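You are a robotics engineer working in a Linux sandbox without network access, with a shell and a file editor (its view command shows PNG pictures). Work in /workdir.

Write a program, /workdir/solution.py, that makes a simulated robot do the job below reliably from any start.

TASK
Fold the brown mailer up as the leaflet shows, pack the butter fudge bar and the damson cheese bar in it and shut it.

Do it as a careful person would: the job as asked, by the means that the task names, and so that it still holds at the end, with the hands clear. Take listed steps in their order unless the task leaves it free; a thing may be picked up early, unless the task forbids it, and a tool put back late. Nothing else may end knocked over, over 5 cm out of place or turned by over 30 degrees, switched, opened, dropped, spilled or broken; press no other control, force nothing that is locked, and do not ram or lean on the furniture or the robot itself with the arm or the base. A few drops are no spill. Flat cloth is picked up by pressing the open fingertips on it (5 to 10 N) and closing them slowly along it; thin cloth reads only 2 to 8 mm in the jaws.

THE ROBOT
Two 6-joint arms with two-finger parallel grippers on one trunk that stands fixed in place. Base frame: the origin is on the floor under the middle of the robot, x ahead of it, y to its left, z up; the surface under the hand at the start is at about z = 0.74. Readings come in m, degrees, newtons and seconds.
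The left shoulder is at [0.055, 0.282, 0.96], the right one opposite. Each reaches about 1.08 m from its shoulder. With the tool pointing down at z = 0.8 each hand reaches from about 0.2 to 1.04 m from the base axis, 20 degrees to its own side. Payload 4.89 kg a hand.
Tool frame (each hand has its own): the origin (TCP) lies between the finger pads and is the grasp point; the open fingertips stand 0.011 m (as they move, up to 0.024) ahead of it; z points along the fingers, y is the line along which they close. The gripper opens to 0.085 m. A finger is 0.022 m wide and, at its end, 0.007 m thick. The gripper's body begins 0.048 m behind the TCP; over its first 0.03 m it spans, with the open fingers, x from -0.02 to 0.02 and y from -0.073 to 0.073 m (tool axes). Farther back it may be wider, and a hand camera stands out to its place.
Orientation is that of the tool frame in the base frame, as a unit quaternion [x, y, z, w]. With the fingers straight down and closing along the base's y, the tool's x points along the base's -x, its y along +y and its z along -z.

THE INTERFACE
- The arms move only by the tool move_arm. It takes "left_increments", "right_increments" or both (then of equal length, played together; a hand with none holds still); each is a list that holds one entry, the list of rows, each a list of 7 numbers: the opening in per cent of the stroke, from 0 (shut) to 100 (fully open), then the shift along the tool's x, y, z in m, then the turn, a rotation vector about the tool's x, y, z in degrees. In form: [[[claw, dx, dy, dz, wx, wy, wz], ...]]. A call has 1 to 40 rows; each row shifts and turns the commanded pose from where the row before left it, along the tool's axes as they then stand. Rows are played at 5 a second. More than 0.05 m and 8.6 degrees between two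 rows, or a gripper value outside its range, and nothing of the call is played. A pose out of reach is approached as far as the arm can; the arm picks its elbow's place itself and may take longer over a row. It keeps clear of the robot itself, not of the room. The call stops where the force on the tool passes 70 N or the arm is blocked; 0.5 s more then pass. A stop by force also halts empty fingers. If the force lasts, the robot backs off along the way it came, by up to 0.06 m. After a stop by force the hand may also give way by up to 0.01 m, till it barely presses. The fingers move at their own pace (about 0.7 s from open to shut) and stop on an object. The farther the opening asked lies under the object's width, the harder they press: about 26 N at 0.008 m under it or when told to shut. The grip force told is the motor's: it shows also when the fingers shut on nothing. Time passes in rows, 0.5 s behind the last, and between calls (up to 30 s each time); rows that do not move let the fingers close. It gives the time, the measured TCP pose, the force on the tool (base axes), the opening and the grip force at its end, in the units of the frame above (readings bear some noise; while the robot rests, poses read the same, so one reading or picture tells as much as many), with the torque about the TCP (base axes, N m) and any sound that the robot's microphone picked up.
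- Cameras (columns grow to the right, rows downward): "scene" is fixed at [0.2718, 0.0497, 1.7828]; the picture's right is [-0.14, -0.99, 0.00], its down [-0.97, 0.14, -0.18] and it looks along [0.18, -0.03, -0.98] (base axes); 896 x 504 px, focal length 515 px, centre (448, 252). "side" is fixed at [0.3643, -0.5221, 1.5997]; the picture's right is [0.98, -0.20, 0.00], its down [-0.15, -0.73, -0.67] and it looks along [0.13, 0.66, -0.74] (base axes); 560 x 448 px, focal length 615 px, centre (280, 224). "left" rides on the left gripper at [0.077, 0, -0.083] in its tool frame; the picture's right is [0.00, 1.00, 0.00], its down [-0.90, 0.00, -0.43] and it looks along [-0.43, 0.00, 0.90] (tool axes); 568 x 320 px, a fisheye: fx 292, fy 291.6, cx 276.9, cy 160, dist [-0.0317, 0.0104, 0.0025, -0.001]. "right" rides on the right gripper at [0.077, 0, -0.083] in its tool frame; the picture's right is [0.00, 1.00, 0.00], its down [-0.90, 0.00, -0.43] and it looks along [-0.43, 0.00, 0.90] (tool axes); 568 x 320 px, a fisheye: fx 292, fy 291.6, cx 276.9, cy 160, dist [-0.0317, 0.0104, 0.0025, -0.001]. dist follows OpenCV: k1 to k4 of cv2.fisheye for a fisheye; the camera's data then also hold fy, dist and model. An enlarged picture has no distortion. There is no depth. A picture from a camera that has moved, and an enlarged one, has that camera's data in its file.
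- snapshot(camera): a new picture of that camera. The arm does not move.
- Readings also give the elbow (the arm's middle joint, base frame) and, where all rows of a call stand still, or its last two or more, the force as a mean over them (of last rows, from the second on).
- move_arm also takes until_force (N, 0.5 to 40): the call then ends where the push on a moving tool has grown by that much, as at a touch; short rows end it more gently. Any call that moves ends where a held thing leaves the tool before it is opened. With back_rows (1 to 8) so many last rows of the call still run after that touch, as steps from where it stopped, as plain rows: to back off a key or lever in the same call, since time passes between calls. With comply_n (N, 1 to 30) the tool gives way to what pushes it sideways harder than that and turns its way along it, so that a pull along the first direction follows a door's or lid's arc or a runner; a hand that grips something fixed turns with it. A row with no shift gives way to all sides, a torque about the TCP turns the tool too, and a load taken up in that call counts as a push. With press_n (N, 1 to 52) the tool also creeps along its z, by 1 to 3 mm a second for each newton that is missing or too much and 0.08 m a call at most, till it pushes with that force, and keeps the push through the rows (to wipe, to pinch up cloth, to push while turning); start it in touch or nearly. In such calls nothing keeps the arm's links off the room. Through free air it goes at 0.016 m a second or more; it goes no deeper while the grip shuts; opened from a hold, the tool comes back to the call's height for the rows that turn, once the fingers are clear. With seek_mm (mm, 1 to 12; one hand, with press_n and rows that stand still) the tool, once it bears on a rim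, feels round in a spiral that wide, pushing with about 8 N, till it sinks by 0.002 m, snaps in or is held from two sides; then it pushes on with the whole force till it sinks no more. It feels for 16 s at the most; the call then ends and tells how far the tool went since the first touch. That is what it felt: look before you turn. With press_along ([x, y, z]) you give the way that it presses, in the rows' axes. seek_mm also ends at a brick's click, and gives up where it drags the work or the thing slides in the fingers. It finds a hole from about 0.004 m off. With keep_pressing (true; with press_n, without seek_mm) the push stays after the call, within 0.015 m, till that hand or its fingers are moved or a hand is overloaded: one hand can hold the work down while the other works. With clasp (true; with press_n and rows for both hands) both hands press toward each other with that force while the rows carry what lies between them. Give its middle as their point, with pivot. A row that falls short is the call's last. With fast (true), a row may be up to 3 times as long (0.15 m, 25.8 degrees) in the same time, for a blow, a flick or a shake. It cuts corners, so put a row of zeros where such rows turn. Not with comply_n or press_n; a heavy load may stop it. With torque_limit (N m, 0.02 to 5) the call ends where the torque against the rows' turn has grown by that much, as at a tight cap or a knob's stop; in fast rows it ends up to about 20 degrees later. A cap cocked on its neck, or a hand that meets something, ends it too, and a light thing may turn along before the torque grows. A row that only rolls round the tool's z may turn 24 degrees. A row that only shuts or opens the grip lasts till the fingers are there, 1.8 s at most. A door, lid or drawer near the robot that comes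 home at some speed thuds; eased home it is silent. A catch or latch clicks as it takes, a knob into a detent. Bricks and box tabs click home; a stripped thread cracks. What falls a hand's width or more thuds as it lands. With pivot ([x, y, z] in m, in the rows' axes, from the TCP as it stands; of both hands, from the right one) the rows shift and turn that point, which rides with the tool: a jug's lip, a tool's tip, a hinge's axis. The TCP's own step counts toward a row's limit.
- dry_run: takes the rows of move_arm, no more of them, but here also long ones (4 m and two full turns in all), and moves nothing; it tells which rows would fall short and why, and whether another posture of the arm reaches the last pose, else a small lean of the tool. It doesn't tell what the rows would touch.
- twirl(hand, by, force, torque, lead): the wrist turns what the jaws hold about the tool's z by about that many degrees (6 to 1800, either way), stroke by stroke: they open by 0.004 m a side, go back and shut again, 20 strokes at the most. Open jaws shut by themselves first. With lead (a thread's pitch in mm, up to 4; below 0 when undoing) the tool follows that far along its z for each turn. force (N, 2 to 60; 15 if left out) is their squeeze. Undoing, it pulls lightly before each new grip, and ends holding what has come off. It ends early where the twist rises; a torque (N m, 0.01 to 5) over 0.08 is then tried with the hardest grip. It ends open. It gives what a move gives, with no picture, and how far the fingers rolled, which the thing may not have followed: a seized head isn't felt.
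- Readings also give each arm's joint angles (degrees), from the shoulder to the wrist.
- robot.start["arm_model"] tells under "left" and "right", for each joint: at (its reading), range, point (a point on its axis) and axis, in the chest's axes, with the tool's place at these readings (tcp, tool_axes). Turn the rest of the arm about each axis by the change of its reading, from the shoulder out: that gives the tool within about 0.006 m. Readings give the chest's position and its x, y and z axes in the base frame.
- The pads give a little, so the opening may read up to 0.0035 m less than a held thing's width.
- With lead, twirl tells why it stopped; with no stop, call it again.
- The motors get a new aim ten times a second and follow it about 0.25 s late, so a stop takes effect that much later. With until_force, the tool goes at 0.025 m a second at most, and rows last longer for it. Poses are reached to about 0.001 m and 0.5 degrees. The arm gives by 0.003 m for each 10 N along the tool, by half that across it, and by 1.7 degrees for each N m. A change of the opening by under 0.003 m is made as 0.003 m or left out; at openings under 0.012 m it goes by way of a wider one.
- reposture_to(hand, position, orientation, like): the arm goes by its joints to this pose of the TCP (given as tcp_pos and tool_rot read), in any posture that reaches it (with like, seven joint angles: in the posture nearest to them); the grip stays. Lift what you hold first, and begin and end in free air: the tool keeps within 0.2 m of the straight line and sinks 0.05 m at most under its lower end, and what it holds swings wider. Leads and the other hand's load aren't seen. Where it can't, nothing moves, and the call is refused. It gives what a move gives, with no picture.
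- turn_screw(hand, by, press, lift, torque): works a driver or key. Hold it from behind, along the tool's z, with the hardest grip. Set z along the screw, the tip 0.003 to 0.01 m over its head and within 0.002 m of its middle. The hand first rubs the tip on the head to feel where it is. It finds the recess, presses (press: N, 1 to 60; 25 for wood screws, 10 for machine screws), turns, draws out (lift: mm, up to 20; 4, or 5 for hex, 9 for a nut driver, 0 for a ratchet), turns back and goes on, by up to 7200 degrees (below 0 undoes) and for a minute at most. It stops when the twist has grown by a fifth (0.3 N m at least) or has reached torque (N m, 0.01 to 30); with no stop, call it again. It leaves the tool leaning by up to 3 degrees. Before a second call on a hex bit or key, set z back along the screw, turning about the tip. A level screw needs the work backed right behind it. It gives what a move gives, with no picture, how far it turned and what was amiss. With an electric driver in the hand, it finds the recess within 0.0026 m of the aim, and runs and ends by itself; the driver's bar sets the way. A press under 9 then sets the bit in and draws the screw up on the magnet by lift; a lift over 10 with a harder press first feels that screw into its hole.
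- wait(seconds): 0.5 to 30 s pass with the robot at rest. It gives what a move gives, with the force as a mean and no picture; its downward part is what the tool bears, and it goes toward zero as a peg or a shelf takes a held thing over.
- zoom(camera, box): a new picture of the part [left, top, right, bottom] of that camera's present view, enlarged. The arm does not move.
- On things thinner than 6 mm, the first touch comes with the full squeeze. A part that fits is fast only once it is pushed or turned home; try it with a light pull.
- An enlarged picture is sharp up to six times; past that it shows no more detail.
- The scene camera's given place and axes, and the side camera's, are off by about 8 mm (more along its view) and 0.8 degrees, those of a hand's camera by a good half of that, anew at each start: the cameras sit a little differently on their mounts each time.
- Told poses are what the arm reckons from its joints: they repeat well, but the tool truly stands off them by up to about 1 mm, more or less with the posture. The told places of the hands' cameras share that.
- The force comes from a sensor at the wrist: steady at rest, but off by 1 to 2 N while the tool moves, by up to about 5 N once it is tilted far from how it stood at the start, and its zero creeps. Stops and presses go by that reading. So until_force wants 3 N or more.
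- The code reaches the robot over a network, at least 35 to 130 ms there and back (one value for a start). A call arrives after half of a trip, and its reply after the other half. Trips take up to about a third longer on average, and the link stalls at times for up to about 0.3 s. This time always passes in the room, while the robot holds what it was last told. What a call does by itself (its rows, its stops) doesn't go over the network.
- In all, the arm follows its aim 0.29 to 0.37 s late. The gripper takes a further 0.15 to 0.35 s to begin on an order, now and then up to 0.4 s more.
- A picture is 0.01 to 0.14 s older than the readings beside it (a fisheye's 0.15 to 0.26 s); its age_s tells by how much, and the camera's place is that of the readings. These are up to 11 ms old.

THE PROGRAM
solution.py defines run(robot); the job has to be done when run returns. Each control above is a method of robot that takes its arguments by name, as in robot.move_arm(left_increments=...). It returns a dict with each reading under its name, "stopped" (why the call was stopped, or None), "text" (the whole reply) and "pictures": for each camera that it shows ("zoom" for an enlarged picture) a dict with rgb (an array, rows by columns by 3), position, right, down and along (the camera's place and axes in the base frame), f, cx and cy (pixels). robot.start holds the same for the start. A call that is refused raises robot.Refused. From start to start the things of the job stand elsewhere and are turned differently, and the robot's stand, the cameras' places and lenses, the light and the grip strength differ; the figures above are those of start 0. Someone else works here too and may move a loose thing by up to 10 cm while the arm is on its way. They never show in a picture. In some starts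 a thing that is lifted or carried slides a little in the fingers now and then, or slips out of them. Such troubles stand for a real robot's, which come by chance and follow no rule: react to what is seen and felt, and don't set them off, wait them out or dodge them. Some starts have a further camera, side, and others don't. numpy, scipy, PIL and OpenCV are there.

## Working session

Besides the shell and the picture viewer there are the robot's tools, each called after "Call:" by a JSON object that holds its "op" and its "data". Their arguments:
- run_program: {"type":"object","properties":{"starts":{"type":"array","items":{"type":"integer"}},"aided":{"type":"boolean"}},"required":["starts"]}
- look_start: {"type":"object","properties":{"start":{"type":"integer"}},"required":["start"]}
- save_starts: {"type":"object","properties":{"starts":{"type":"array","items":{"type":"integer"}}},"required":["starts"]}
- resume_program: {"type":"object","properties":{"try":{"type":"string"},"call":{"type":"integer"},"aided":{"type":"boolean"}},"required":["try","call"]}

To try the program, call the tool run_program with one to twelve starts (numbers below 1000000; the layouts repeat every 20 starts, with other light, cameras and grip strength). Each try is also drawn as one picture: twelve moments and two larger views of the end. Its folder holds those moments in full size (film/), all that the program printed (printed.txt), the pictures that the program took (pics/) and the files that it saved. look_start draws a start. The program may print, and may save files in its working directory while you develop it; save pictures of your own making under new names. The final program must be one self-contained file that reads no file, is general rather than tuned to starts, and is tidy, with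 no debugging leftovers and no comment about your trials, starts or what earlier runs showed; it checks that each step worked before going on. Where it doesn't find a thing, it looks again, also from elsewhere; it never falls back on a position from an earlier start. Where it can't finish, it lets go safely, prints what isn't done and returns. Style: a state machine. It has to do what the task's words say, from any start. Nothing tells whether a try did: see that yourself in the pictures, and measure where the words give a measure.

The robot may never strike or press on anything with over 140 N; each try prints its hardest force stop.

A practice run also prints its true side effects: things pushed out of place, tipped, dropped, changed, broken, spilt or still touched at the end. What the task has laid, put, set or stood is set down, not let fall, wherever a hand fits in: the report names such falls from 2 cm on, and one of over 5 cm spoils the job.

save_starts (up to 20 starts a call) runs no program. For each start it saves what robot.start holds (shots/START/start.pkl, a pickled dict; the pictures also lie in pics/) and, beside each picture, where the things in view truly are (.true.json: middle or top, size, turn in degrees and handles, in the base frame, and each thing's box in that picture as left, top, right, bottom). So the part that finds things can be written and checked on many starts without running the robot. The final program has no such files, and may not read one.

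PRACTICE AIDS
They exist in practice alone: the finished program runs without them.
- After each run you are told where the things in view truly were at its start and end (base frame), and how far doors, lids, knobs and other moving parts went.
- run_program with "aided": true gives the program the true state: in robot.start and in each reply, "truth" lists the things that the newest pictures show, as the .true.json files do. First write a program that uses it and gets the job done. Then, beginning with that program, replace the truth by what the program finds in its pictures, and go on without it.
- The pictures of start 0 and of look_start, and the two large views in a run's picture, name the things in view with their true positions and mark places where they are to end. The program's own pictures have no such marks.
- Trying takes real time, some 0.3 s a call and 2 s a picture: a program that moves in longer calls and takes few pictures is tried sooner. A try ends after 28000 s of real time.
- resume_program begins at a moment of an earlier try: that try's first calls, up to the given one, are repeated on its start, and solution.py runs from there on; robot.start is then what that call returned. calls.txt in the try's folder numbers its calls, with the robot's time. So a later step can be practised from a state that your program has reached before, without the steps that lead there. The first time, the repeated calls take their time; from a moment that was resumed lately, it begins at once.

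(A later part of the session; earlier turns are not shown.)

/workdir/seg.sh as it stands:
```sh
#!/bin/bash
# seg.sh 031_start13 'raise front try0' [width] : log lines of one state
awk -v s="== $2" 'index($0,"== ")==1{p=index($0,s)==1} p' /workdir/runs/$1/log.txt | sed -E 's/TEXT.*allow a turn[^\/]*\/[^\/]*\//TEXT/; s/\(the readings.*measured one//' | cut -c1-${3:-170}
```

```bash
cd /workdir && for s in 2 6; do ./seg.sh 031_start$s 'fold tuck try0' 300 | sed -E 's/ (BW|FW|LBE|LFE|LIW|LOW|LWT|RBE|RFE|RIW|ROW|RWT)[0-9]+//g; s/[bd]\([^)]*\)//g'; done; grep -B24 'FAIL' /tmp/full.txt | head -10| sed -E 's/ (BW|FW|LBE|LFE|LIW|LOW|LWT|RBE|RFE|RIW|ROW|RWT)(8[5-9]|9[01])//g; s/[bd]\([^)]*\)//g' | cut -c1-250; grep -B12 'pack fudge' /tmp/full.txt | head -1; grep -A8 'pack fudge' /tmp/full.txt | sed -E 's/ (BW|FW|LBE|LFE|LIW|LOW|LWT|RBE|RFE|RIW|ROW|RWT)(8[5-9]|9[01])//g; s/[bd]\([^)]*\)//g' | cut -c1-250
```

```text
== fold tuck try0 call 318 t=623 cpu=20
627s [lF35] r(92,61,230) F-0.6,0.1,-1.3 o50 | @1,-0,1 y0   
630s [lF35] r(45,62,211) F-1.1,0.3,-1.0 o3 | @1,-0,1 y0   
   TEXT right hand out of reach, approached as far as the arm can: row 18 (row 18: joint 4 at its end (1 is at the shoulder); short by 0.005 m and 7.0 degrees) / right joints allow a turn about the tool's z of: [90.0, -260.0]
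635s [lF35] r(44,36,181) F1.6,-0.2,0.2 o3 | TF97 @2,-0,2 y0   
640s [lF35] r(260,-18,231) e-0,2,1 o50 | TF48 @2,1,1 y0   
643s [lF35] r(255,-9,216) e0,1,1 o85 | TF48 @2,1,1 y0   
  gauge tuck 52 true 48.4
== fold tuck try0 call 278 t=541 cpu=15
545s [lF37] r(91,61,231) F3.8,-2.0,0.3 o50 | TF2 @-1,1,2 y-0   
548s [lF37] r(44,62,211) F3.6,-2.0,-0.1 o3 | @-1,1,2 y-0   
   TEXT right hand out of reach, approached as far as the arm can: row 18 (row 18: joint 4 at its end (1 is at the shoulder); short by 0.003 m and 3.0 degrees) / right joints allow a turn about the tool's z of: [80.0, -260.0] / the right forearm leant on something, up to 18 N
552s [lF36] r(44,36,180) F4.2,-4.2,0.4 o3 | TF100 @0,1,2 y-0   
558s [lF36] r(260,-18,230) o50 | TF50 @0,1,2 y-0   
561s [lF37] r(255,-11,214) F1.2,-1.0,0.4 o85 | TF50 @0,1,2 y-0   
  gauge tuck 52 true 50.3
412s [lF36] r(422,22,45) o80 | @0,0,1 y0  
413s [lF36] r(422,22,32) o80 | @0,0,1 y0  
415s [lF36] r(422,22,7) o80 | @0,0,1 y0  
417s [lF36] r(422,22,7) o46 | @0,0,1 y0  
418s [lF36] r(422,22,22) o46 | @0,0,1 y0  
421s [lF36] r(215,-0,22) o46 | @0,0,1 y0  
424s [lF36] r(17,4,92) o46 | @0,0,1 y0   
428s [lF36] r(17,4,20) o46 | @1,0,1 y0   
429s [lF36] r(17,4,10) o46 STOP touch | @1,0,1 y0   
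431s [lF35] r(17,4,12) o53 | @1,0,1 y0   bar0|right_backa=0
371s l(-450,20,7) o80 [rF36] | BW86 FW86 LBE90 LFE90 LIW90 LOW90 LWT90 RBE90 RFE90 RIW90 ROW90 RWT90 @-0,0,1 y-0 
pack fudge 395; 397s r(140,-24,164) o50 | @-2,0,1 y-0  
400s l(-255,-10,215) o85 r(253,-10,216) e-2,-0,1 o85 | @-2,0,1 y-0  
401s l(-136,-24,166) o50 | @-0,0,1 y-0  
403s l(-97,-24,83) o50 | @-0,0,1 y-0  
405s l(-97,-24,69) o50 STOP touch | @0,-0,1 y0  
407s l(-97,-24,68) e-1,-0,14 F-1.5,-0.0,35.8 o50 | @0,0,1 y0  
411s [lF36] r(422,22,140) o80 | @0,0,1 y0  
412s [lF36] r(422,22,45) o80 | @0,0,1 y0  
413s [lF36] r(422,22,32) o80 | @0,0,1 y0  
```

```bash
cd /workdir && wc -l dev/*.py && cat dev/core.py
```

```text
    33 dev/col.py
   168 dev/core.py
    45 dev/dbg.py
    52 dev/e1.py
    63 dev/e2.py
    38 dev/e3.py
    56 dev/e4.py
    18 dev/e5.py
    14 dev/e6.py
    11 dev/e7.py
    23 dev/e8.py
    17 dev/e9.py
   146 dev/fold.py
   124 dev/fold_old.py
   831 dev/job.py
    10 dev/k1.py
    43 dev/k2.py
    17 dev/k3.py
    15 dev/k4.py
    11 dev/k5.py
    15 dev/k6.py
    14 dev/lay.py
    79 dev/lib0.py
    29 dev/lib1.py
    68 dev/lid.py
    10 dev/loc.py
    28 dev/off.py
    16 dev/rect.py
    17 dev/rect2.py
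    37 dev/rj.py
   338 dev/see.py
   222 dev/sim.py
    25 dev/t1.py
    18 dev/t2.py
    36 dev/t3.py
    12 dev/tr.py
    14 dev/v1.py
    15 dev/v2.py
    11 dev/v3.py
    20 dev/v4.py
    12 dev/v5.py
     5 dev/v6.py
     8 dev/v7.py
    26 dev/v8.py
     7 dev/vdbg.py
    76 dev/w.py
  2893 total
import collections
import contextlib
import re

import cv2
import numpy as np
from scipy import ndimage, optimize
from scipy.spatial.transform import Rotation

# Lengths are in millimetres, angles in degrees and forces in newtons.
TABLE = 740.0
STROKE = 85.0
STIFFNESS = 2.5
LEFT, RIGHT = -1, 1
NAME = {LEFT: "left", RIGHT: "right"}
UP = np.array([0.0, 0.0, 1.0])

Pose = collections.namedtuple("Pose", "pos rot gap")


class Failed(Exception):
    """A step did not do what it should."""


def sin(angle):
    return np.sin(np.radians(angle))


def cos(angle):
    return np.cos(np.radians(angle))


def wrap(angle):
    return (angle + 180.0) % 360.0 - 180.0


def norm(vector):
    return float(np.linalg.norm(vector))


def turn(rotvec):
    return cv2.Rodrigues(np.radians(np.asarray(rotvec, float)))[0]


def turn_between(a, b):
    return np.degrees(Rotation.from_matrix(a.T @ b).as_rotvec())


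def sweep(first, last, step):
    return np.linspace(first, last, int(np.ceil(abs(last - first) / step)) + 1)


def tool(camera, lean=(0, 0)):
    """Fingers down, the camera side facing a heading, the body leaning toward the two level axes."""
    x = np.array([cos(camera), sin(camera), 0.0])
    return turn([-lean[1], lean[0], 0]) @ np.column_stack([x, np.cross(-UP, x), -UP])


def finger_reach(gap):
    """How far the fingertips stand ahead of the TCP at this opening."""
    return 57.2 * np.sqrt(1 - ((gap / 2 - 5.6) / 57.5) ** 2) - 33.5


class Frame:
    """A level frame on the table."""

    def __init__(self, x, y, yaw, z=TABLE):
        self.origin = np.array([x, y, z], float)
        self.yaw = float(yaw)
        self.axes = turn([0, 0, yaw])

    def world(self, point):
        return self.origin + np.asarray(point, float) @ self.axes.T

    def local(self, point):
        return (np.asarray(point, float) - self.origin) @ self.axes

    def pose(self, point, rot, gap=0.0, offset=(0, 0, 0)):
        """The pose that puts the spot at `offset` (tool axes) from between the fingertips on `point`."""
        rot = self.axes @ rot
        return Pose(self.world(point) - rot @ (np.add(offset, UP * finger_reach(gap))), rot, gap)


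class Rig:
    """Turns lists of poses into rows and keeps track of the commanded pose of each hand."""

    def __init__(self, robot):
        self.robot = robot
        self.reply = robot.start
        self.clicks = 0
        self.aim = {hand: self.measured(hand) for hand in NAME}

    def reading(self, hand, name):
        return np.array(self.reply[f"{NAME[hand]}_{name}"], float)

    def measured(self, hand):
        rot = Rotation.from_quat(self.reading(hand, "tool_rot")).as_matrix()
        return Pose(self.reading(hand, "tcp_pos") * 1000, rot, float(self.reading(hand, "opening")) * 1000)

    def tip(self, hand):
        pose = self.measured(hand)
        return pose.pos + pose.rot[:, 2] * finger_reach(pose.gap)

    def force(self, hand):
        return self.reading(hand, "contact_force")

    def shifted(self, hand, shift, gap=None):
        pose = self.aim[hand]
        return Pose(pose.pos + shift, pose.rot, pose.gap if gap is None else gap)

    def rows(self, paths, step):
        """The rows that play the paths leg by leg together, and the leg that each row belongs to."""
        rows, legs = {hand: [] for hand in paths}, []
        for leg in range(max(map(len, paths.values()))):
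            goals = {hand: path[min(leg, len(path) - 1)] for hand, path in paths.items()}
            turns = {hand: turn_between(self.aim[hand].rot, goal.rot) for hand, goal in goals.items()}
            count = max(max(norm(goal.pos - self.aim[hand].pos) / step, norm(turns[hand]) / 8.4, 1)
                        for hand, goal in goals.items())
            count = int(np.ceil(count))
            legs += [leg] * count
            for hand, goal in goals.items():
                rot, spin = self.aim[hand].rot, turns[hand] / count
                shift = (goal.pos - self.aim[hand].pos) / count / 1000
                claw = float(np.clip(goal.gap / STROKE * 100, 0, 100))
                for _ in range(count):
                    rows[hand].append([claw, *(rot.T @ shift).tolist(), *spin.tolist()])
                    rot = rot @ turn(spin)
                self.aim[hand] = goal
        return rows, legs

    def resync(self, pressed):
        """Where a call has changed a commanded pose, reckon it from the measured pose and the force."""
        for hand in NAME:
            now, aim, load = self.measured(hand), self.aim[hand], self.force(hand)
            twist = 1.2 + 2.5 * norm(self.reading(hand, "ft_torque"))
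            if self.reply["stopped"] or norm(turn_between(now.rot, aim.rot)) > twist:
                aim = now._replace(gap=aim.gap)
            loaded = now.pos - load / STIFFNESS
            if norm(loaded - aim.pos) > 2.2 + 0.15 * norm(load) or hand in pressed:
                aim = aim._replace(pos=loaded)
            self.aim[hand] = aim

    def move(self, paths, step=35.0, **options):
        """Play each hand's list of poses. Returns why it stopped, or None."""
        rows, legs = self.rows(paths, step)
        for first in range(0, len(legs), 40):
            calls = {f"{NAME[hand]}_increments": [rows[hand][first:first + 40]] for hand in rows}
            self.reply = self.robot.move_arm(**calls, **options)
            self.clicks += str(self.reply.get("heard", "")).count("click")
            if self.reply["stopped"]:
                break
        self.resync(paths if "press_n" in options else ())
        stop = self.reply["stopped"]
        if stop and "left the tool" in stop:
            # Card that slides off the fingers ends a call; the rest of the path is still wanted.
            row = re.search(r"row (\d+)", stop)
            leg = legs[min(first + (int(row.group(1)) - 1 if row else 0), len(legs) - 1)]
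            return self.move({hand: path[min(leg, len(path) - 1):] for hand, path in paths.items()}, step, **options)
        return stop

    def press(self, hand, path, direction, force, **options):
        """Play the path while the hand pushes along `direction` with this force."""
        along = (self.aim[hand].rot.T @ direction).tolist()
        return self.move({hand: path}, press_n=float(force), press_along=along, **options)

    def touch(self, hand, shift, force=4.0):
        """Creep along `shift` until something is felt."""
        return self.move({hand: [self.shifted(hand, shift)]}, step=3.0, until_force=force)
```

```bash
cd /workdir && cat dev/see.py
```

```text
# ---------------------------------------------------------------- the things of the job

Panel = collections.namedtuple("Panel", "parent out hinge outline")
FRONT, BACK = -1, 1


class Shape:
    """Flat panels on hinges, kept as points along their rims.

    A panel turns up about the line that lies `hinge` from the origin in the direction `out`.
    The colour shows within `border` of the outline.
    """

    def __init__(self, panels, thickness, colour, border=np.inf):
        self.panels, self.thickness, self.colour, self.border = panels, thickness, colour, border
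        rim, along, owner = [], [], []
        for index, panel in enumerate(panels.values()):
            corners = np.array([(u, v, thickness / 2) for u, v in panel.outline])
            for first, second in zip(corners, np.roll(corners, -1, axis=0)):
                length = norm(second - first)
                for share in np.linspace(0, 1, int(length / 4) + 1, endpoint=False):
                    rim.append(first + share * (second - first))
                    along.append((second - first) / length)
                    owner.append(index)
        self.rim, self.along, self.owner = np.array(rim), np.array(along), np.array(owner)

    def place(self, frame, angles):
        """The rim points in the room, the rim's direction there and the step from there to the upper face."""
        moves = {None: (frame.axes, frame.origin)}
        for name, panel in self.panels.items():
            rot, shift = moves[panel.parent]
            out = np.array([*panel.out, 0.0])
            pivot = out * panel.hinge + UP * self.thickness / 2
            own = turn(np.array([out[1], -out[0], 0.0]) * angles.get(name, 0.0))
            moves[name] = (rot @ own, shift + rot @ (pivot - own @ pivot))
        rots = np.array([moves[name][0] for name in self.panels])[self.owner]
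        shifts = np.array([moves[name][1] for name in self.panels])[self.owner]
        points = np.einsum("nij,nj->ni", rots, self.rim) + shifts
        return points, np.einsum("nij,nj->ni", rots, self.along), rots[:, :, 2] * self.thickness / 2

    def footprint(self, points, size):
        """A picture of the panels, from the pixels of their rim points (one array for each face)."""
        mask = np.zeros(size, np.uint8)
        for index in range(len(self.panels)):
            pixels = np.concatenate([face[self.owner == index] for face in points])
            hull = cv2.convexHull(np.round(np.clip(pixels, -3000, 3000) * 16).astype(np.int32))
            cv2.fillConvexPoly(mask, hull, 1, shift=4)
        return mask


def mirrored(half):
    return half + [(-u, v) for u, v in reversed(half)]


def mailer_shape():
    """The blank: u runs to the right, v toward the lid, from the middle of the base."""
    panels = {
        "base": Panel(None, (0, 1), 0, mirrored([(93, -59), (93, 59)])),
        "front": Panel("base", (0, -1), 59, mirrored([(90.5, -59), (90.5, -126), (11, -126)])),
        "back": Panel("base", (0, 1), 59, mirrored([(90.5, 59), (90.5, 126)])),
        "lid": Panel("back", (0, 1), 126.2, mirrored([(82.7, 126), (82.7, 241)])),
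        "tuck": Panel("lid", (0, 1), 240.8, mirrored([(77.7, 241), (77.7, 280), (75, 291), (66, 300), (55, 303)])),
    }
    ear = [(90, 62.5), (141.5, 62.5), (145, 66), (145, 109), (120, 122.5), (90, 124.5)]
    wing = [(82, 129.5), (91, 131), (101, 135), (112, 142.5), (122, 152), (131, 163.5), (140, 178), (140, 215), (82, 235)]
    inner = [(167, 56.5), (232.5, 53.5), (232.5, 42.5), (235.5, 41.5), (235.5, 20.5), (232.5, 19.5)]
    inner += [(u, -v) for u, v in reversed(inner)]
    for side in NAME:
        for name, parent, hinge, outline in (
                (("ear", side, FRONT), "front", 90, [(u, -v) for u, v in ear]),
                (("ear", side, BACK), "back", 90, ear),
                (("wing", side), "lid", 82, wing),
                (("outer", side), "base", 93.2, [(93, -60.5), (160.3, -60.5), (160.3, 60.5), (93, 60.5)]),
                (("top", side), ("outer", side), 160.3, [(160.3, -57), (167, -57), (167, 57), (160.3, 57)]),
                (("inner", side), ("top", side), 167.1, inner)):
            panels[name] = Panel(parent, (side, 0), hinge, [(side * u, v) for u, v in outline])
    return Shape(panels, 3.0, "card")


def bar_shape(length, width, colour):
    """A bar as it shows: its rounded edges make it look a little smaller than it is."""
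    outline = mirrored([(length / 2, -width / 2), (length / 2, width / 2)])
    return Shape({"bar": Panel(None, (0, 1), 0, outline)}, 20.0, colour, border=9.0)


Bar = collections.namedtuple("Bar", "name width shape")
MAILER = mailer_shape()
FUDGE = Bar("butter fudge bar", 48.0, bar_shape(98, 46.5, "yellow"))
DAMSON = Bar("damson cheese bar", 46.0, bar_shape(83, 44.5, "purple"))


# ---------------------------------------------------------------- seeing

CELL = 4.0
TRUNK = 165.0
MAP_CORNER = np.array([100.0, -800.0])
MAP_SIZE = (400, 260)
MAP_CELLS = np.dstack(np.meshgrid(np.arange(MAP_SIZE[1]), np.arange(MAP_SIZE[0]))) * CELL + MAP_CORNER


def cells(points):
    """Column and row in the map of the table; columns run along x, rows along y."""
    return (np.asarray(points)[..., :2] - MAP_CORNER) / CELL


def sample(image, pixels):
    pixels = np.asarray(pixels, np.float32)
    flat = pixels.reshape(pixels.shape[0], -1, 2)
    values = cv2.remap(image.astype(np.float32), flat[..., 0], flat[..., 1], cv2.INTER_LINEAR, borderValue=0)
    return values.reshape(pixels.shape[:-1])


# Rim points matched to a picture: which, on which face, the pixels found and the directions searched.
Match = collections.namedtuple("Match", "index face pixel outward")


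class View:
    """One picture, sorted by colour.

    `mount`, shared between the pictures of a camera, is its error of place and of axes and the bias of its edges.
    """

    def __init__(self, picture, mount, tint=None):
        self.lens, self.mount = picture, mount
        self.position = np.array(picture["position"], float) * 1000
        self.axes = np.column_stack([picture["right"], picture["down"], picture["along"]])
        rgb = cv2.GaussianBlur(np.asarray(picture["rgb"], np.float32), (0, 0), 0.7) + 4
        self.size = rgb.shape[:2]
        tone = np.log(np.dstack([rgb[..., 0] / rgb[..., 1], rgb[..., 1] / rgb[..., 2], rgb[..., 1]]))
        self.tint = self.table_tint(tone, tint)
        red, yellow, light = np.moveaxis(tone - self.tint, 2, 0)
        self.warmth = rgb[..., 0] - rgb[..., 1] * np.exp(self.tint[0])
        warm = (red > 0.19) & (red < 0.48)
        self.colours = {
            "table": (abs(red) < 0.11) & (abs(yellow) < 0.11) & (light > -1.3) & (rgb[..., 0] < 245),
            "floor": (red > 0.47) & (abs(yellow - 0.02) < 0.13),
            "card": warm & (yellow > 0.02) & (yellow < 0.26) & (light > -1.4),
            "yellow": warm & (yellow > 0.19) & (light > -0.7),
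            "purple": (red > 0.35) & (yellow < -0.2),
        }

    @staticmethod
    def table_tint(tone, known):
        """The colour of the green table top in this picture: other colours are told by how they differ from it."""
        tone = tone[::3, ::3].reshape(-1, 3)
        tint = known
        if tint is None:
            green = tone[(tone[:, 1] - tone[:, 0] > 0.2) & (tone[:, 1] > 0.08) & (tone[:, 0] < 0.12) & (tone[:, 2] > 4)]
            tint = np.median(green, axis=0)
        near = tone[np.abs(tone - tint)[:, :2].max(axis=1) < 0.08]
        return np.median(near, axis=0) if len(near) > 0.05 * len(tone) else tint

    def eye(self):
        return self.position + self.axes @ self.mount[:3]

    def project(self, points):
        x, y, z = np.moveaxis((points - self.eye()) @ self.axes @ turn(self.mount[3:6]), -1, 0)
        scale = 1 / np.maximum(z, 1.0)
        if self.lens.get("model") == "fisheye":
            radius = np.hypot(x, y) + 1e-9
            angle = np.arctan2(radius, z)
            bend = sum(k * np.minimum(angle, 1.3) ** (2 * n + 2) for n, k in enumerate(self.lens["dist"]))
            scale = angle * (1 + bend) / radius
        return np.stack([self.lens["cx"] + self.lens["f"] * x * scale,
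                         self.lens["cy"] + self.lens.get("fy", self.lens["f"]) * y * scale], axis=-1)

    def from_above(self, colour, height=0.0):
        """Where this colour shows on a map of the level at that height over the table."""
        level = np.dstack([MAP_CELLS, np.full(MAP_SIZE, TABLE + height)])
        return sample(self.colours[colour], self.project(level))

    def misfit(self, shape, frame, angles):
        """How many pixels show the table or the floor inside the shape's outline, or its colour outside."""
        points, _, half = shape.place(frame, angles)
        mask = shape.footprint([self.project(points + half), self.project(points - half)], self.size) > 0
        ground = self.colours["table"] | self.colours["floor"]
        return np.count_nonzero(mask & ground) + np.count_nonzero(~mask & self.colours[shape.colour])

    def moved_since(self, earlier):
        """Whether the table shows where an earlier picture from the same place had card."""
        bared = (earlier.colours["card"] & self.colours["table"]).astype(np.uint8)
        return np.count_nonzero(cv2.erode(bared, np.ones((3, 3), np.uint8))) > 30

    def edges(self, shape, frame, angles, reach):
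        """Match the shape's outline to the nearest step from its colour to the table's."""
        points, along, half = shape.place(frame, angles)
        upper, lower = self.project(points + half), self.project(points - half)
        mask = shape.footprint([upper, lower], self.size)
        across = (self.project(points + along) - self.project(points))[:, ::-1] * (1, -1)
        across /= np.linalg.norm(across, axis=1, keepdims=True) + 1e-9
        index, outward = np.tile(np.arange(len(points)), 2), np.concatenate([across, -across])
        face = np.where(np.sum((upper - lower)[index] * outward, axis=1) > 0, 1.0, -1.0)
        start = np.where(face[:, None] > 0, upper[index], lower[index])
        steps = np.arange(-reach - 2.5, reach + 3, 0.5)
        line = start[:, None] + steps[:, None] * outward[:, None]
        covered = sample(mask, start[:, None] + np.array([2.0, 4.0, 6.0])[:, None] * outward[:, None]).max(axis=1)
        warmth = sample(self.warmth, line)
        over, beyond = warmth[:, 5:-5] - warmth[:, :-10] / 2, warmth[:, 6:-4] - warmth[:, :-10] / 2
        step = ((over >= 0) & (beyond < 0) & (sample(self.colours[shape.colour], line)[:, :-10] > 0.5)
                & (sample(self.colours["table"], line)[:, 10:] > 0.5))
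        offsets = np.where(step, steps[5:-5] + 0.5 * over / np.maximum(over - beyond, 1e-6), np.inf)
        offset = offsets[np.arange(len(index)), np.abs(offsets).argmin(axis=1)]
        keep = np.isfinite(offset) & (covered < 0.5)
        return Match(index[keep], face[keep], start[keep] + offset[keep, None] * outward[keep], outward[keep])

    def gaps(self, points, half, match):
        """By how many pixels the matched rim points lie outside the edges found."""
        pixels = self.project(points[match.index] + match.face[:, None] * half[match.index])
        return np.sum((pixels - match.pixel) * match.outward, axis=1) - self.mount[6]


def search(views, shape, angles, yaws, near=None, radius=0.0):
    """Where on the table the shape's outline fits the pictures best, and how well (1 at best)."""
    height = shape.thickness
    own = np.array([view.from_above(shape.colour, height) for view in views])
    table = np.array([view.from_above("table", height) for view in views])
    evidence = ((own - table).sum(axis=0) / np.maximum((own + table).sum(axis=0), min(len(views), 2))).astype(np.float32)
    centre = np.array([500.0, 0.0]) if near is None else near.origin[:2]
    allowed = (np.linalg.norm(MAP_CELLS - centre, axis=2) < radius) if near is not None else np.ones(MAP_SIZE, bool)
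    eye, best = views[0].eye(), (-np.inf, None)
    for yaw in yaws:
        points = shape.place(Frame(*centre, yaw), angles)[0]
        scale = (eye[2] - TABLE - shape.thickness / 2) / np.maximum(eye[2] - points[:, 2:], 100)
        spots = (eye[:2] + (points[:, :2] - eye[:2]) * scale - centre) / CELL
        half = int(min(np.abs(spots).max(), 120)) + 5
        inside = shape.footprint([spots + half], (2 * half + 1,) * 2).astype(np.float32)
        band = cv2.dilate(inside, np.ones((7, 7), np.uint8)) - inside
        inside *= ndimage.distance_transform_edt(inside) * CELL < shape.border
        filled, framed = (np.maximum(cv2.filter2D(evidence, -1, kernel / abs(kernel.sum()), borderType=cv2.BORDER_CONSTANT), 0)
                          for kernel in (inside, -band))
        score = np.where(allowed, np.sqrt(filled * framed), -1)
        row, column = np.unravel_index(score.argmax(), MAP_SIZE)
        if score[row, column] > best[0]:
            best = (float(score[row, column]), Frame(*MAP_CELLS[row, column], yaw))
    return best[1], best[0]


def fit(views, shape, frame, angles, loose=(), mounts=(), reaches=(14, 7, 3)):
    """Move the frame till the shape's outline lies on the edges in the pictures.

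    The angles of the `loose` panels may give a little, and so may the `mounts`, listed as (mount, spread).
    Gives the frame, or None where too few edges agree to fix it.
    """
    loose = list(loose)
    values = np.concatenate([frame.origin[:2], [frame.yaw], [angles.get(name, 0.0) for name in loose],
                             *(mount for mount, _ in mounts)])
    spread = np.concatenate([[50, 50, 20], np.full(len(loose), 5), *(spread for _, spread in mounts)])
    prior = values.copy()

    def placed(values):
        for number, (mount, _) in enumerate(mounts):
            mount[:] = values[3 + len(loose):].reshape(len(mounts), -1)[number]
        return Frame(*values[:3], frame.origin[2]), {**angles, **dict(zip(loose, values[3:]))}

    def gaps(values):
        points, _, half = shape.place(*placed(values))
        return np.concatenate([view.gaps(points, half, match) for view, match in zip(views, matches)])

    def errors(values):
        gap = gaps(values)
        return np.concatenate([0.5 * gap / (1 + (gap * 4 / reach) ** 2) ** 0.35, (values - prior) / spread])

    for reach in reaches:
        matches = [view.edges(shape, *placed(values), reach) for view in views]
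        if sum(len(match.index) for match in matches) < 15:
            return None
        result = optimize.least_squares(errors, values, x_scale=spread, max_nfev=15)
        values = result.x
    doubt = np.sqrt(np.diag(np.linalg.inv(result.jac.T @ result.jac)))
    if doubt[:3].max() > 3 or np.mean(np.abs(gaps(values)) < 1.5) < 0.6:
        return None
    return placed(values)[0]


class Eyes:
    """Takes pictures and keeps what has been learnt about each camera."""

    def __init__(self, rig):
        self.rig = rig
        self.mounts = {camera: np.zeros(7) for camera in ("scene", "left", "right")}
        self.tints, self.latest = {}, {}

    def view(self, camera, picture):
        view = View(picture, self.mounts[camera], self.tints.get(camera))
        self.tints.setdefault(camera, view.tint)
        return view

    def snap(self, camera):
        """A picture of how things stand since the last move."""
        reply, view = self.latest.get(camera, (None, None))
        if reply is not self.rig.reply:
            view = self.view(camera, self.rig.robot.snapshot(camera=camera)["pictures"][camera])
            self.latest[camera] = (self.rig.reply, view)
        return view

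    def calibrate(self, views, frame):
        """Correct the cameras' mounts on the flat blank, seen from several sides."""
        mounts = []
        for camera, mount in self.mounts.items():
            mount[:] = 0
            mounts.append((mount, np.repeat((8, 0.6, 1) if camera == "scene" else (4, 0.35, 1), (3, 3, 1))))
        return fit(views, MAILER, frame, {}, mounts=mounts, reaches=(18, 18, 12, 7, 4, 3))


class Table:
    """The table's near edge and the room on its top."""

    def __init__(self, views, things):
        votes = sum(view.from_above("table") > 0.5 for view in views)
        green = cv2.morphologyEx((votes >= 2).astype(np.uint8), cv2.MORPH_OPEN, np.ones((3, 3), np.uint8))
        labels, count = ndimage.label(green)
        if count == 0:
            raise Failed("the table top is not in view")
        sizes = np.bincount(labels.ravel())
        spots = np.argwhere((labels > 0) & (sizes[labels] > 300))[:, ::-1]
        top = cv2.fillConvexPoly(np.zeros(MAP_SIZE, np.uint8), cv2.convexHull(spots.astype(np.int32)), 1)
        rows = np.flatnonzero(top.any(axis=1) & (np.abs(MAP_CELLS[:, 0, 1]) < 300))
        self.line = np.polyfit(MAP_CELLS[rows, 0, 1], MAP_CELLS[rows, top[rows].argmax(axis=1), 0] - CELL / 2, 1)
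        loose = sum(self.cover(shape, frame, 8) for shape, frame in things) > 0
        depth = MAP_CELLS[..., 0] - self.edge(MAP_CELLS[..., 1])
        taken = ((votes == 0) & ~loose & (depth > 150)).astype(np.uint8)
        taken = (cv2.morphologyEx(taken, cv2.MORPH_OPEN, np.ones((9, 9), np.uint8)) > 0) | (MAP_CELLS[..., 0] < TRUNK)
        self.room = ndimage.distance_transform_edt(~taken) * CELL - CELL / 2
        self.inland = ndimage.distance_transform_edt(top) * CELL

    @staticmethod
    def cover(shape, frame, margin=0.0):
        mask = shape.footprint([cells(shape.place(frame, {})[0])], MAP_SIZE)
        return ndimage.distance_transform_edt(mask == 0) * CELL <= margin

    def edge(self, y):
        return np.polyval(self.line, y)

    def clearance(self, points):
        """The least distance from these points to anything that must not be touched."""
        return float(sample(self.room, cells(np.atleast_2d(points))).min())
```

```bash
cd /workdir && sed -n 1,420p dev/job.py
```

```text
# ---------------------------------------------------------------- where the fingers go

FINGER = np.array([(x * a, y * b, z) for x, y, z in ((11, 6.5, 0), (7.5, 13, -6)) for a in (1, -1) for b in (1, -1)])
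PRY_GAP = 40.0
WALL_TOP = 70.0
LID_HINGE = np.array([0.0, 60.0, 68.7])
LID_LENGTH = 114.6

# Where one hand presses the mailer down while the other works; u is mirrored for the left hand.
Hold = collections.namedtuple("Hold", "u v z lean gap force")
ON_BACK = Hold(30, 70, 3, 20, STROKE, 48)
ON_LID = Hold(30, 180, 3, 20, STROKE, 42)
ON_SIDE = Hold(190, 0, 3, 25, STROKE, 42)
ON_BASE = Hold(35, -12, 3, 20, 0, 36)
ON_WALL = Hold(97, -24, WALL_TOP - 1, 22, 50, 36)

# The angles of a side wall's outer panel, top and inner panel, as it stands by itself.
FLAT, LIFTED, RAISED, LOCKED = (0, 0, 0), (0, 0, 20), (40, 1, 18), (89.6, 86, 94)
ROLLED = ((46, 38, 74), (46, 54, 36))


def outward(side, lean=0.0):
    """Jaws along v, the camera on the outer side."""
    return tool(90 - 90 * side, (side * lean, 0))


def forward(lean_u=0.0, lean_v=0.0):
    """Jaws along u, the camera toward the robot."""
    return tool(-90, (lean_u, lean_v))


def sideways(side, lean=68.0):
    """Jaws along v, the fingers pointing inward nearly level, the camera on top."""
    return tool(90 + 90 * side, (side * lean, 0))


def withdrawn(pose, distance):
    return pose._replace(pos=pose.pos - pose.rot[:, 2] * distance)


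def against(box, point, normal, rot):
    """The shut fingertips on a face at `point`."""
    return box.pose(point + normal * np.max(-FINGER @ rot.T @ normal), rot)


def apart(first, second):
    """The most that a spot of the box differs between two frames."""
    return norm(first.origin - second.origin) + 2 * abs(wrap(first.yaw - second.yaw))


class Flap:
    """Poses round a panel with a level hinge; `out` points from the hinge to its free end when it lies flat."""

    def __init__(self, box, out, hinge, along=0.0, hand=RIGHT):
        self.box, self.hinge, self.floor = box, hinge, 0.0
        self.out = np.array([*out, 0.0])
        self.along = np.array([along * abs(out[1]), along * abs(out[0]), 0.0])
        self.camera = 90 - 90 * hand if out[1] else -90

    def direction(self, angle):
        return self.out * cos(angle) + UP * sin(angle)

    def normal(self, angle):
        return self.direction(angle - 90)

    def point(self, radius, angle):
        return self.along + self.out * self.hinge + UP * (self.floor + 1.5) + radius * self.direction(angle)

    def rot(self, lean):
        return tool(self.camera, self.out[:2] * lean)

    def far_pad(self, point, lean):
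        rot = self.rot(lean)
        return self.box.pose(point, rot, PRY_GAP, (0, np.sign(rot[:, 1] @ self.out) * PRY_GAP / 2, 0))

    def pad(self, radius, angle, lean=7.0, above=0.0):
        """The tip of the far pad on the outer face."""
        return self.far_pad(self.point(radius, angle) + 1.5 * self.normal(angle) + UP * above, lean)

    def behind(self, edge, angle, lean, depth):
        """The far pad against the panel's edge, its tip `depth` past it."""
        return self.far_pad(edge + 1.5 * self.normal(angle) - self.out - depth * self.direction(max(angle, 90 - lean)), lean)

    def face(self, radius, angle, lean=0.0):
        normal = self.normal(angle)
        return against(self.box, self.point(radius, angle) + 1.5 * normal, normal, self.rot(lean))

    def pad_at(self, pose):
        """How far out and how high the tip of the far pad is in this pose."""
        jaws = pose.rot[:, 1] * np.sign(pose.rot[:, 1] @ self.box.axes @ self.out)
        tip = self.box.local(pose.pos + jaws * PRY_GAP / 2 + pose.rot[:, 2] * finger_reach(PRY_GAP))
        return tip @ self.out, tip[2]


# ---------------------------------------------------------------- the job

class Job:
    """What is known of the mailer and the bars, and the steps that work on them."""

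    def __init__(self, robot):
        self.rig = Rig(robot)
        self.eyes = Eyes(self.rig)
        self.table = self.box = self.holder = None
        self.bars = {}
        self.angles = {}
        self.springy = set()
        self.attempt = 0

    # Moving and holding

    def go(self, hand, path, step=45.0, **options):
        stop = self.rig.move({hand: path}, step, **options)
        if stop and "until_force" not in options:
            raise Failed(f"the {NAME[hand]} hand was stopped: {stop}")
        return bool(stop)

    def go_both(self, paths, step=45.0):
        stop = self.rig.move(paths, step)
        if stop:
            raise Failed(f"the hands were stopped: {stop}")

    def opening(self, hand):
        return self.rig.measured(hand).gap

    def free_hands(self):
        return [hand for hand in NAME if not self.holder or self.holder[0] != hand]

    def ready(self, hand, v=-10.0):
        """The pose beside the mailer where each step begins and ends, and from which its camera sees it all."""
        if self.angles.get("back", 0) > 20:
            return self.box.pose((hand * 255, v, 215), outward(hand, 22), STROKE)
        return self.box.pose((hand * 225, v + 60, 215), outward(hand, 8), STROKE)

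    def stand_by(self, hands, v=-10.0):
        paths = {hand: [self.ready(hand, v)] * 3 for hand in hands}
        if any(norm(path[0].pos - self.rig.aim[hand].pos) > 12 for hand, path in paths.items()):
            self.rig.move(paths, 45.0)

    def take_hold(self, hand, hold, earlier=None):
        """Press the mailer down. Tells whether it still lies as in the other hand's `earlier` picture."""
        def unmoved():
            return not earlier or not self.eyes.snap(NAME[-hand]).moved_since(earlier)

        spot = self.box.pose((hand * hold.u, hold.v, hold.z), outward(hand, hold.lean), hold.gap)
        self.go(hand, [withdrawn(spot, 105)] * 2)
        if not unmoved():
            return False
        self.go(hand, [withdrawn(spot, 50), spot._replace(pos=spot.pos + UP * 14)], 20.0)
        self.holder = (hand, hold)
        felt = self.rig.touch(hand, -UP * 24, 5)
        if not felt or abs(self.box.local(self.rig.tip(hand))[2] - hold.z) > 9:
            raise Failed("the holding hand missed its place")
        self.rig.press(hand, [self.rig.aim[hand]] * 8, -UP, hold.force, keep_pressing=True)
        return unmoved()

    def let_go(self):
        if self.holder:
            hand, self.holder = self.holder[0], None
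            pose = self.rig.measured(hand)._replace(gap=self.rig.aim[hand].gap)
            lifted = pose._replace(pos=pose.pos + UP * 8)
            self.go(hand, [lifted, withdrawn(lifted, 100)], 30.0)

    def prepare(self, worker, hold):
        """Have the other hand hold the mailer down, and know where it lies under that hand."""
        if self.holder == (-worker, hold) and self.rig.force(-worker)[2] > 0.6 * hold.force:
            return
        for _ in range(4):
            self.let_go()
            self.locate()
            if self.take_hold(-worker, hold, self.eyes.snap(NAME[worker])):
                return
        raise Failed("the mailer keeps moving")

    def back_off(self):
        """After a step has failed: free the fingers and bring both hands up beside the mailer."""
        for hand in self.free_hands():
            pose = self.rig.measured(hand)
            pose = pose._replace(gap=STROKE if pose.rot[2, 2] > -0.6 else min(pose.gap + 14, STROKE))
            self.rig.move({hand: [pose] * 6 + [withdrawn(pose, 30), withdrawn(pose, 90)]}, 15.0)
            self.rig.move({hand: [self.rig.shifted(hand, UP * max(TABLE + 250 - self.rig.tip(hand)[2], 0))]})
            if self.box and self.angles:
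                self.stand_by([hand])
        self.let_go()

    # Looking

    def look(self, v=-10.0):
        """Pictures of the mailer from the free hands."""
        self.stand_by(self.free_hands(), v)
        return [self.eyes.snap(NAME[hand]) for hand in self.free_hands()]

    def locate(self):
        """Find the mailer again."""
        for v in (-10, -70, 40):
            views = self.look(v)
            frame = fit(views, MAILER, self.box, self.angles, self.springy)
            if not frame or apart(frame, self.box) > 8:
                guess = search([self.eyes.snap("scene")] + views, MAILER, self.angles,
                               self.box.yaw + np.arange(-45, 46, 3), self.box, 150)[0]
                frame = fit(views, MAILER, guess, self.angles, self.springy, reaches=(18, 12, 7, 3))
            if frame:
                self.box = frame
                return
        raise Failed("the mailer is not to be seen")

    def gauge(self, name, expected, lowest=0, highest=100):
        """The angle of a panel at which the mailer's outline agrees best with the pictures."""
        views = self.look()

        def misfit(angle):
            angles = {**self.angles, name: angle}
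            return sum(view.misfit(MAILER, self.box, angles) for view in views) + abs(angle - expected)

        rough = min(np.arange(lowest, highest + 1, 6), key=misfit)
        self.angles[name] = float(min(np.arange(max(rough - 5, lowest), rough + 6), key=misfit))
        self.springy.add(name)
        return self.angles[name]

    def find_bar(self, bar, views, near=None, radius=0.0):
        guess, score = search(views, bar.shape, {}, np.arange(-90, 90, 6), near, radius)
        return guess if score > 0.4 else None

    def survey(self):
        """Find the blank, true the cameras on it, and map the table."""
        pictures = self.rig.robot.start.get("pictures", {}) if self.attempt == 0 else {}
        views = [self.eyes.view(camera, pictures[camera]) if camera in pictures else self.eyes.snap(camera)
                 for camera in self.eyes.mounts]
        yaws = np.arange(-180, 180, 4)
        guess, score = search(views, MAILER, {}, yaws)
        middle = np.clip(guess.world((0, 50, 0))[:2], (440, -80), (600, 80)) if score > 0.35 else (500, 0)
        station = Frame(*middle, -90)
        views = []
        for u, v, z, heading, lean in ((140, -70, 190, -135, 0), (170, -20, 280, -90, 0), (260, 10, 215, 0, 15)):
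            self.rig.move({hand: [station.pose((hand * u, v, z), tool(-90 + hand * (heading + 90), (hand * lean, 0)), STROKE)] * 3
                           for hand in NAME}, 45.0)
            views += [self.eyes.snap(NAME[hand]) for hand in NAME]
        views.insert(0, self.eyes.snap("scene"))
        guess, score = search(views, MAILER, {}, yaws)
        self.box = self.eyes.calibrate(views, guess) if score > 0.4 else None
        if not self.box:
            raise Failed("the flat blank is not to be seen")
        for bar in (FUDGE, DAMSON):
            self.bars[bar] = self.find_bar(bar, views) or self.seek_bar(bar)
        self.table = Table(views, [(MAILER, self.box)] + [(bar.shape, frame) for bar, frame in self.bars.items()])

    def seek_bar(self, bar):
        """Look for a bar all over the table."""
        for x, y in ((480, 400), (620, 420), (420, 250)):
            paths = {hand: [Frame(x, -hand * y, -90).pose((0, 0, 300), forward(), STROKE)] * 3
                     for hand in self.free_hands()}
            self.rig.move(paths, 45.0)
            frame = self.find_bar(bar, [self.eyes.snap("scene")] + [self.eyes.snap(NAME[hand]) for hand in paths])
            if frame:
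                return frame
        raise Failed(f"the {bar.name} is not to be seen")

    # Laying the blank out

    def unease(self, frame):
        """How ill a place suits the folding; below 1 it will do."""
        x, y = frame.origin[:2]
        front = frame.world((30, -59, 0))
        inland = front[0] - self.table.edge(front[1])
        faults = (min(max(12 - inland, inland - 50, 0), max(94 - inland, 0)),
                  max(8 - self.table.clearance(MAILER.place(frame, {})[0][::3]), 0),
                  max(27 - self.table.clearance(frame.world((25, 303, 0))), 0))
        return sum(faults) + max(abs(x - 480) / 130, abs(y + 30) / 50, abs(wrap(frame.yaw + 90)) / 8)

    def best_place(self):
        """The place that suits best, also if the blank ends a little nearer or farther."""
        def worst(frame):
            return max(self.unease(Frame(frame.origin[0] + dx, *frame.origin[1:2], frame.yaw)) for dx in (-4, 4)) \
                + abs(frame.origin[0] - 480) / 300 + abs(frame.origin[1] + 30) / 300

        return min((Frame(x, y, -90) for x in range(330, 570, 4) for y in (-90, -60, -30, 0)), key=worst)

    def route(self, goal):
        """Frames from where the blank lies to the goal that keep it clear of the leaflet and of the robot."""
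        def frames(swing, power):
            shares = np.linspace(0, 1, int(max(abs(swing) / 6, norm(goal.origin - self.box.origin) / 10, 3)) + 1)
            return [Frame(*(self.box.origin + (goal.origin - self.box.origin) * share ** power)[:2],
                          self.box.yaw + swing * share) for share in shares]

        def clearance(route):
            return sum(min(self.table.clearance(MAILER.place(frame, {})[0][::3]), 12) - 12 for frame in route[1:])

        swing = wrap(goal.yaw - self.box.yaw)
        swings = [swing] + ([swing - 360 * np.sign(swing)] if abs(swing) > 140 else [])
        return max((frames(swing, power) for swing in swings for power in (1, 0.6, 2, 0.35)), key=clearance)

    def lay_out(self):
        """Slide the blank to lie square before the robot, with room all round it."""
        for _ in range(8):
            stay = self.unease(self.box) < 1
            goal = self.box if stay else self.best_place()
            route = self.route(goal)
            swept = np.any([Table.cover(MAILER, frame) for frame in route[::2] + [goal]], axis=0)
            local = np.abs(goal.local(np.dstack([MAP_CELLS, np.zeros(MAP_SIZE)])))
            swept |= (local[..., 0] < 250) & (local[..., 1] < 20) | (local[..., 0] < 160) & (local[..., 1] < 145)
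            for frame in route[::2] * (not stay):
                local = np.abs(frame.local(np.dstack([MAP_CELLS, np.zeros(MAP_SIZE)])))
                swept |= (local[..., 0] < 175) & (local[..., 1] < 90)
            distance = ndimage.distance_transform_edt(~swept) * CELL
            for bar, frame in self.bars.items():
                if distance[Table.cover(bar.shape, frame)].min() < 22:
                    self.put_aside(bar, distance)
            if stay or apart(goal, self.box) < 6:
                return
            self.slide(route)
        raise Failed("the blank does not come to lie square")

    def cage(self, route):
        """Two opposite inner corners of the blank, one for each hand, and how far along the route they serve."""
        def served(corners):
            left, right = (np.array([frame.world(corners[hand]) for frame in route]) for hand in NAME)
            spread = left[:, 1] - right[:, 1]
            fine = (spread > 30) & (np.minimum(left, right)[:, 0] > 270) & (np.abs(yaws - yaws[0]) < 100)
            count = int(np.argmin(np.append(fine, False)))
            return count, spread[:max(count, 1)].min()

        yaws = np.array([frame.yaw for frame in route])
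        corners = max(({hand: np.array([hand * u * 145, hand * v * 60.5, 0]) for hand in NAME}
                       for u in (1, -1) for v in (1, -1)), key=served)
        return corners, route[:max(served(corners)[0], 2)]

    def slide(self, route):
        """Push the blank along, loosely caged between the shut fingertips."""
        corners, route = self.cage(route)
        # The fingers' backs are bevelled and would ride up on the card, so their corners do the pushing.
        diagonal = 45 * np.sign(corners[LEFT][0] * corners[LEFT][1])
        rot = tool(diagonal + 180 * round((180 - diagonal - (route[0].yaw + route[-1].yaw) / 2) / 180))
        spots = {hand: corner + np.sign(corner) * 14 for hand, corner in corners.items()}
        track = np.array([frame.world(spot) for frame in route for spot in spots.values()])
        height = 0.0 if (track[:, 0] > self.table.edge(track[:, 1]) + 5).all() else 1.5
        paths = {hand: [frame.pose(spot + UP * height, rot) for frame in route] for hand, spot in spots.items()}
        self.go_both({hand: [withdrawn(path[0], 150)] * 3 for hand, path in paths.items()})
        seen = fit([self.eyes.snap(NAME[hand]) for hand in NAME], MAILER, self.box, {})
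        if seen and apart(seen, self.box) < 6:
            for hand, corner in corners.items():
                beside = spots[hand] + np.sign(corner) * 5
                paths[hand][:0] = [route[0].pose(beside + UP * z, rot) for z in (14, 6, height, height)]
            self.go_both({hand: path[:1] for hand, path in paths.items()})
            self.go_both({hand: path + path[-1:] for hand, path in paths.items()}, 9.0)
            self.go_both({hand: [route[-1].pose(spots[hand] + np.sign(corner) * 3 + UP * z, rot) for z in (2, 12, 100)]
                          for hand, corner in corners.items()})
            self.box = route[-1]
        self.find_blank()

    def find_blank(self):
        """Find the flat blank again, however it lies."""
        station = Frame(*np.clip(self.box.world((0, 50, 0))[:2], (440, -80), (600, 80)), -90)
        self.rig.move({hand: [station.pose((hand * 225, 0, 215), outward(hand, 8), STROKE)] * 3 for hand in NAME}, 45.0)
        views = [self.eyes.snap(NAME[hand]) for hand in NAME]
        guess, score = search(views, MAILER, {}, np.arange(-180, 180, 4))
        frame = fit(views, MAILER, guess, {}, reaches=(18, 12, 7, 3)) if score > 0.35 else None
        if not frame:
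            raise Failed("the flat blank is not to be seen")
        self.box = frame

    # Handling the bars

    def hand_for(self, bar):
        return LEFT if bar is FUDGE else RIGHT

    def over_bar(self, frame, height, gap):
        return frame.pose((0, 0, height), tool(180, (-15, 0)), gap)

    def aim_at_bar(self, hand, bar, height):
        """Hover over the bar until a picture from there shows it where the hand expects it."""
        for _ in range(5):
            frame = self.bars[bar]
            if abs(wrap(frame.yaw)) > 100:
                frame = Frame(*frame.origin[:2], wrap(frame.yaw + 180))
            self.go(hand, [self.over_bar(frame, height, 80)] * 3)
            view = self.eyes.snap(NAME[hand])
            seen = fit([view], bar.shape, frame, {}, reaches=(24, 12, 6, 3))
            if seen and apart(seen, frame) < 14:
                self.bars[bar] = seen
                return seen
            height = 140
            self.go(hand, [self.over_bar(frame, height, 80)] * 3)
            self.bars[bar] = self.find_bar(bar, [self.eyes.snap(NAME[hand])], frame, 170) or self.seek_bar(bar)
        raise Failed(f"the {bar.name} is not where it was seen")

    def holds(self, hand, bar):
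        return -2.8 < self.opening(hand) - bar.width < 4

    def pick(self, hand, bar):
        self.aim_at_bar(hand, bar, 140)
        frame = self.aim_at_bar(hand, bar, 45)
        self.go(hand, [self.over_bar(frame, 32, 80)])
        if self.go(hand, [self.over_bar(frame, 7, 80)], 5.0, until_force=6):
            raise Failed(f"a finger came down on the {bar.name}")
        self.go(hand, [self.over_bar(frame, 6.5, bar.width - 4.5)] * 8)
        if not self.holds(hand, bar):
            raise Failed(f"the fingers missed the {bar.name}")
        self.go(hand, [self.over_bar(frame, 22, bar.width - 4.5)], 15.0)

    def release(self, hand, bar, depth):
        """Lower the bar till it rests, and open the fingers a little. Tells whether it came to rest."""
        rested = self.rig.touch(hand, -UP * depth, 3)
        self.go(hand, [self.rig.shifted(hand, UP, bar.width + 7)] * 6)
        return rested

    def put_aside(self, bar, distance):
        """Move a bar to the nearest spot that is out of the blank's way."""
        hand, (x, y) = self.hand_for(bar), np.moveaxis(MAP_CELLS, 2, 0)
        spots = MAP_CELLS[(distance > 85) & (self.table.room > 130) & (self.table.inland > 90)
                          & (x > 330) & (x < 700) & (-hand * y > 150) & (-hand * y < 560)]
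        if not len(spots):
            raise Failed(f"there is no room for the {bar.name}")
        self.pick(hand, bar)
        frame = self.bars[bar]
        goal = Frame(*spots[np.linalg.norm(spots - frame.origin[:2], axis=1).argmin()], frame.yaw)
        self.go(hand, [self.over_bar(goal, 18, bar.width - 4.5)], 20.0)
        self.release(hand, bar, 18)
        self.bars[bar] = goal
        self.go(hand, [self.over_bar(goal, 60, bar.width + 7)])
```

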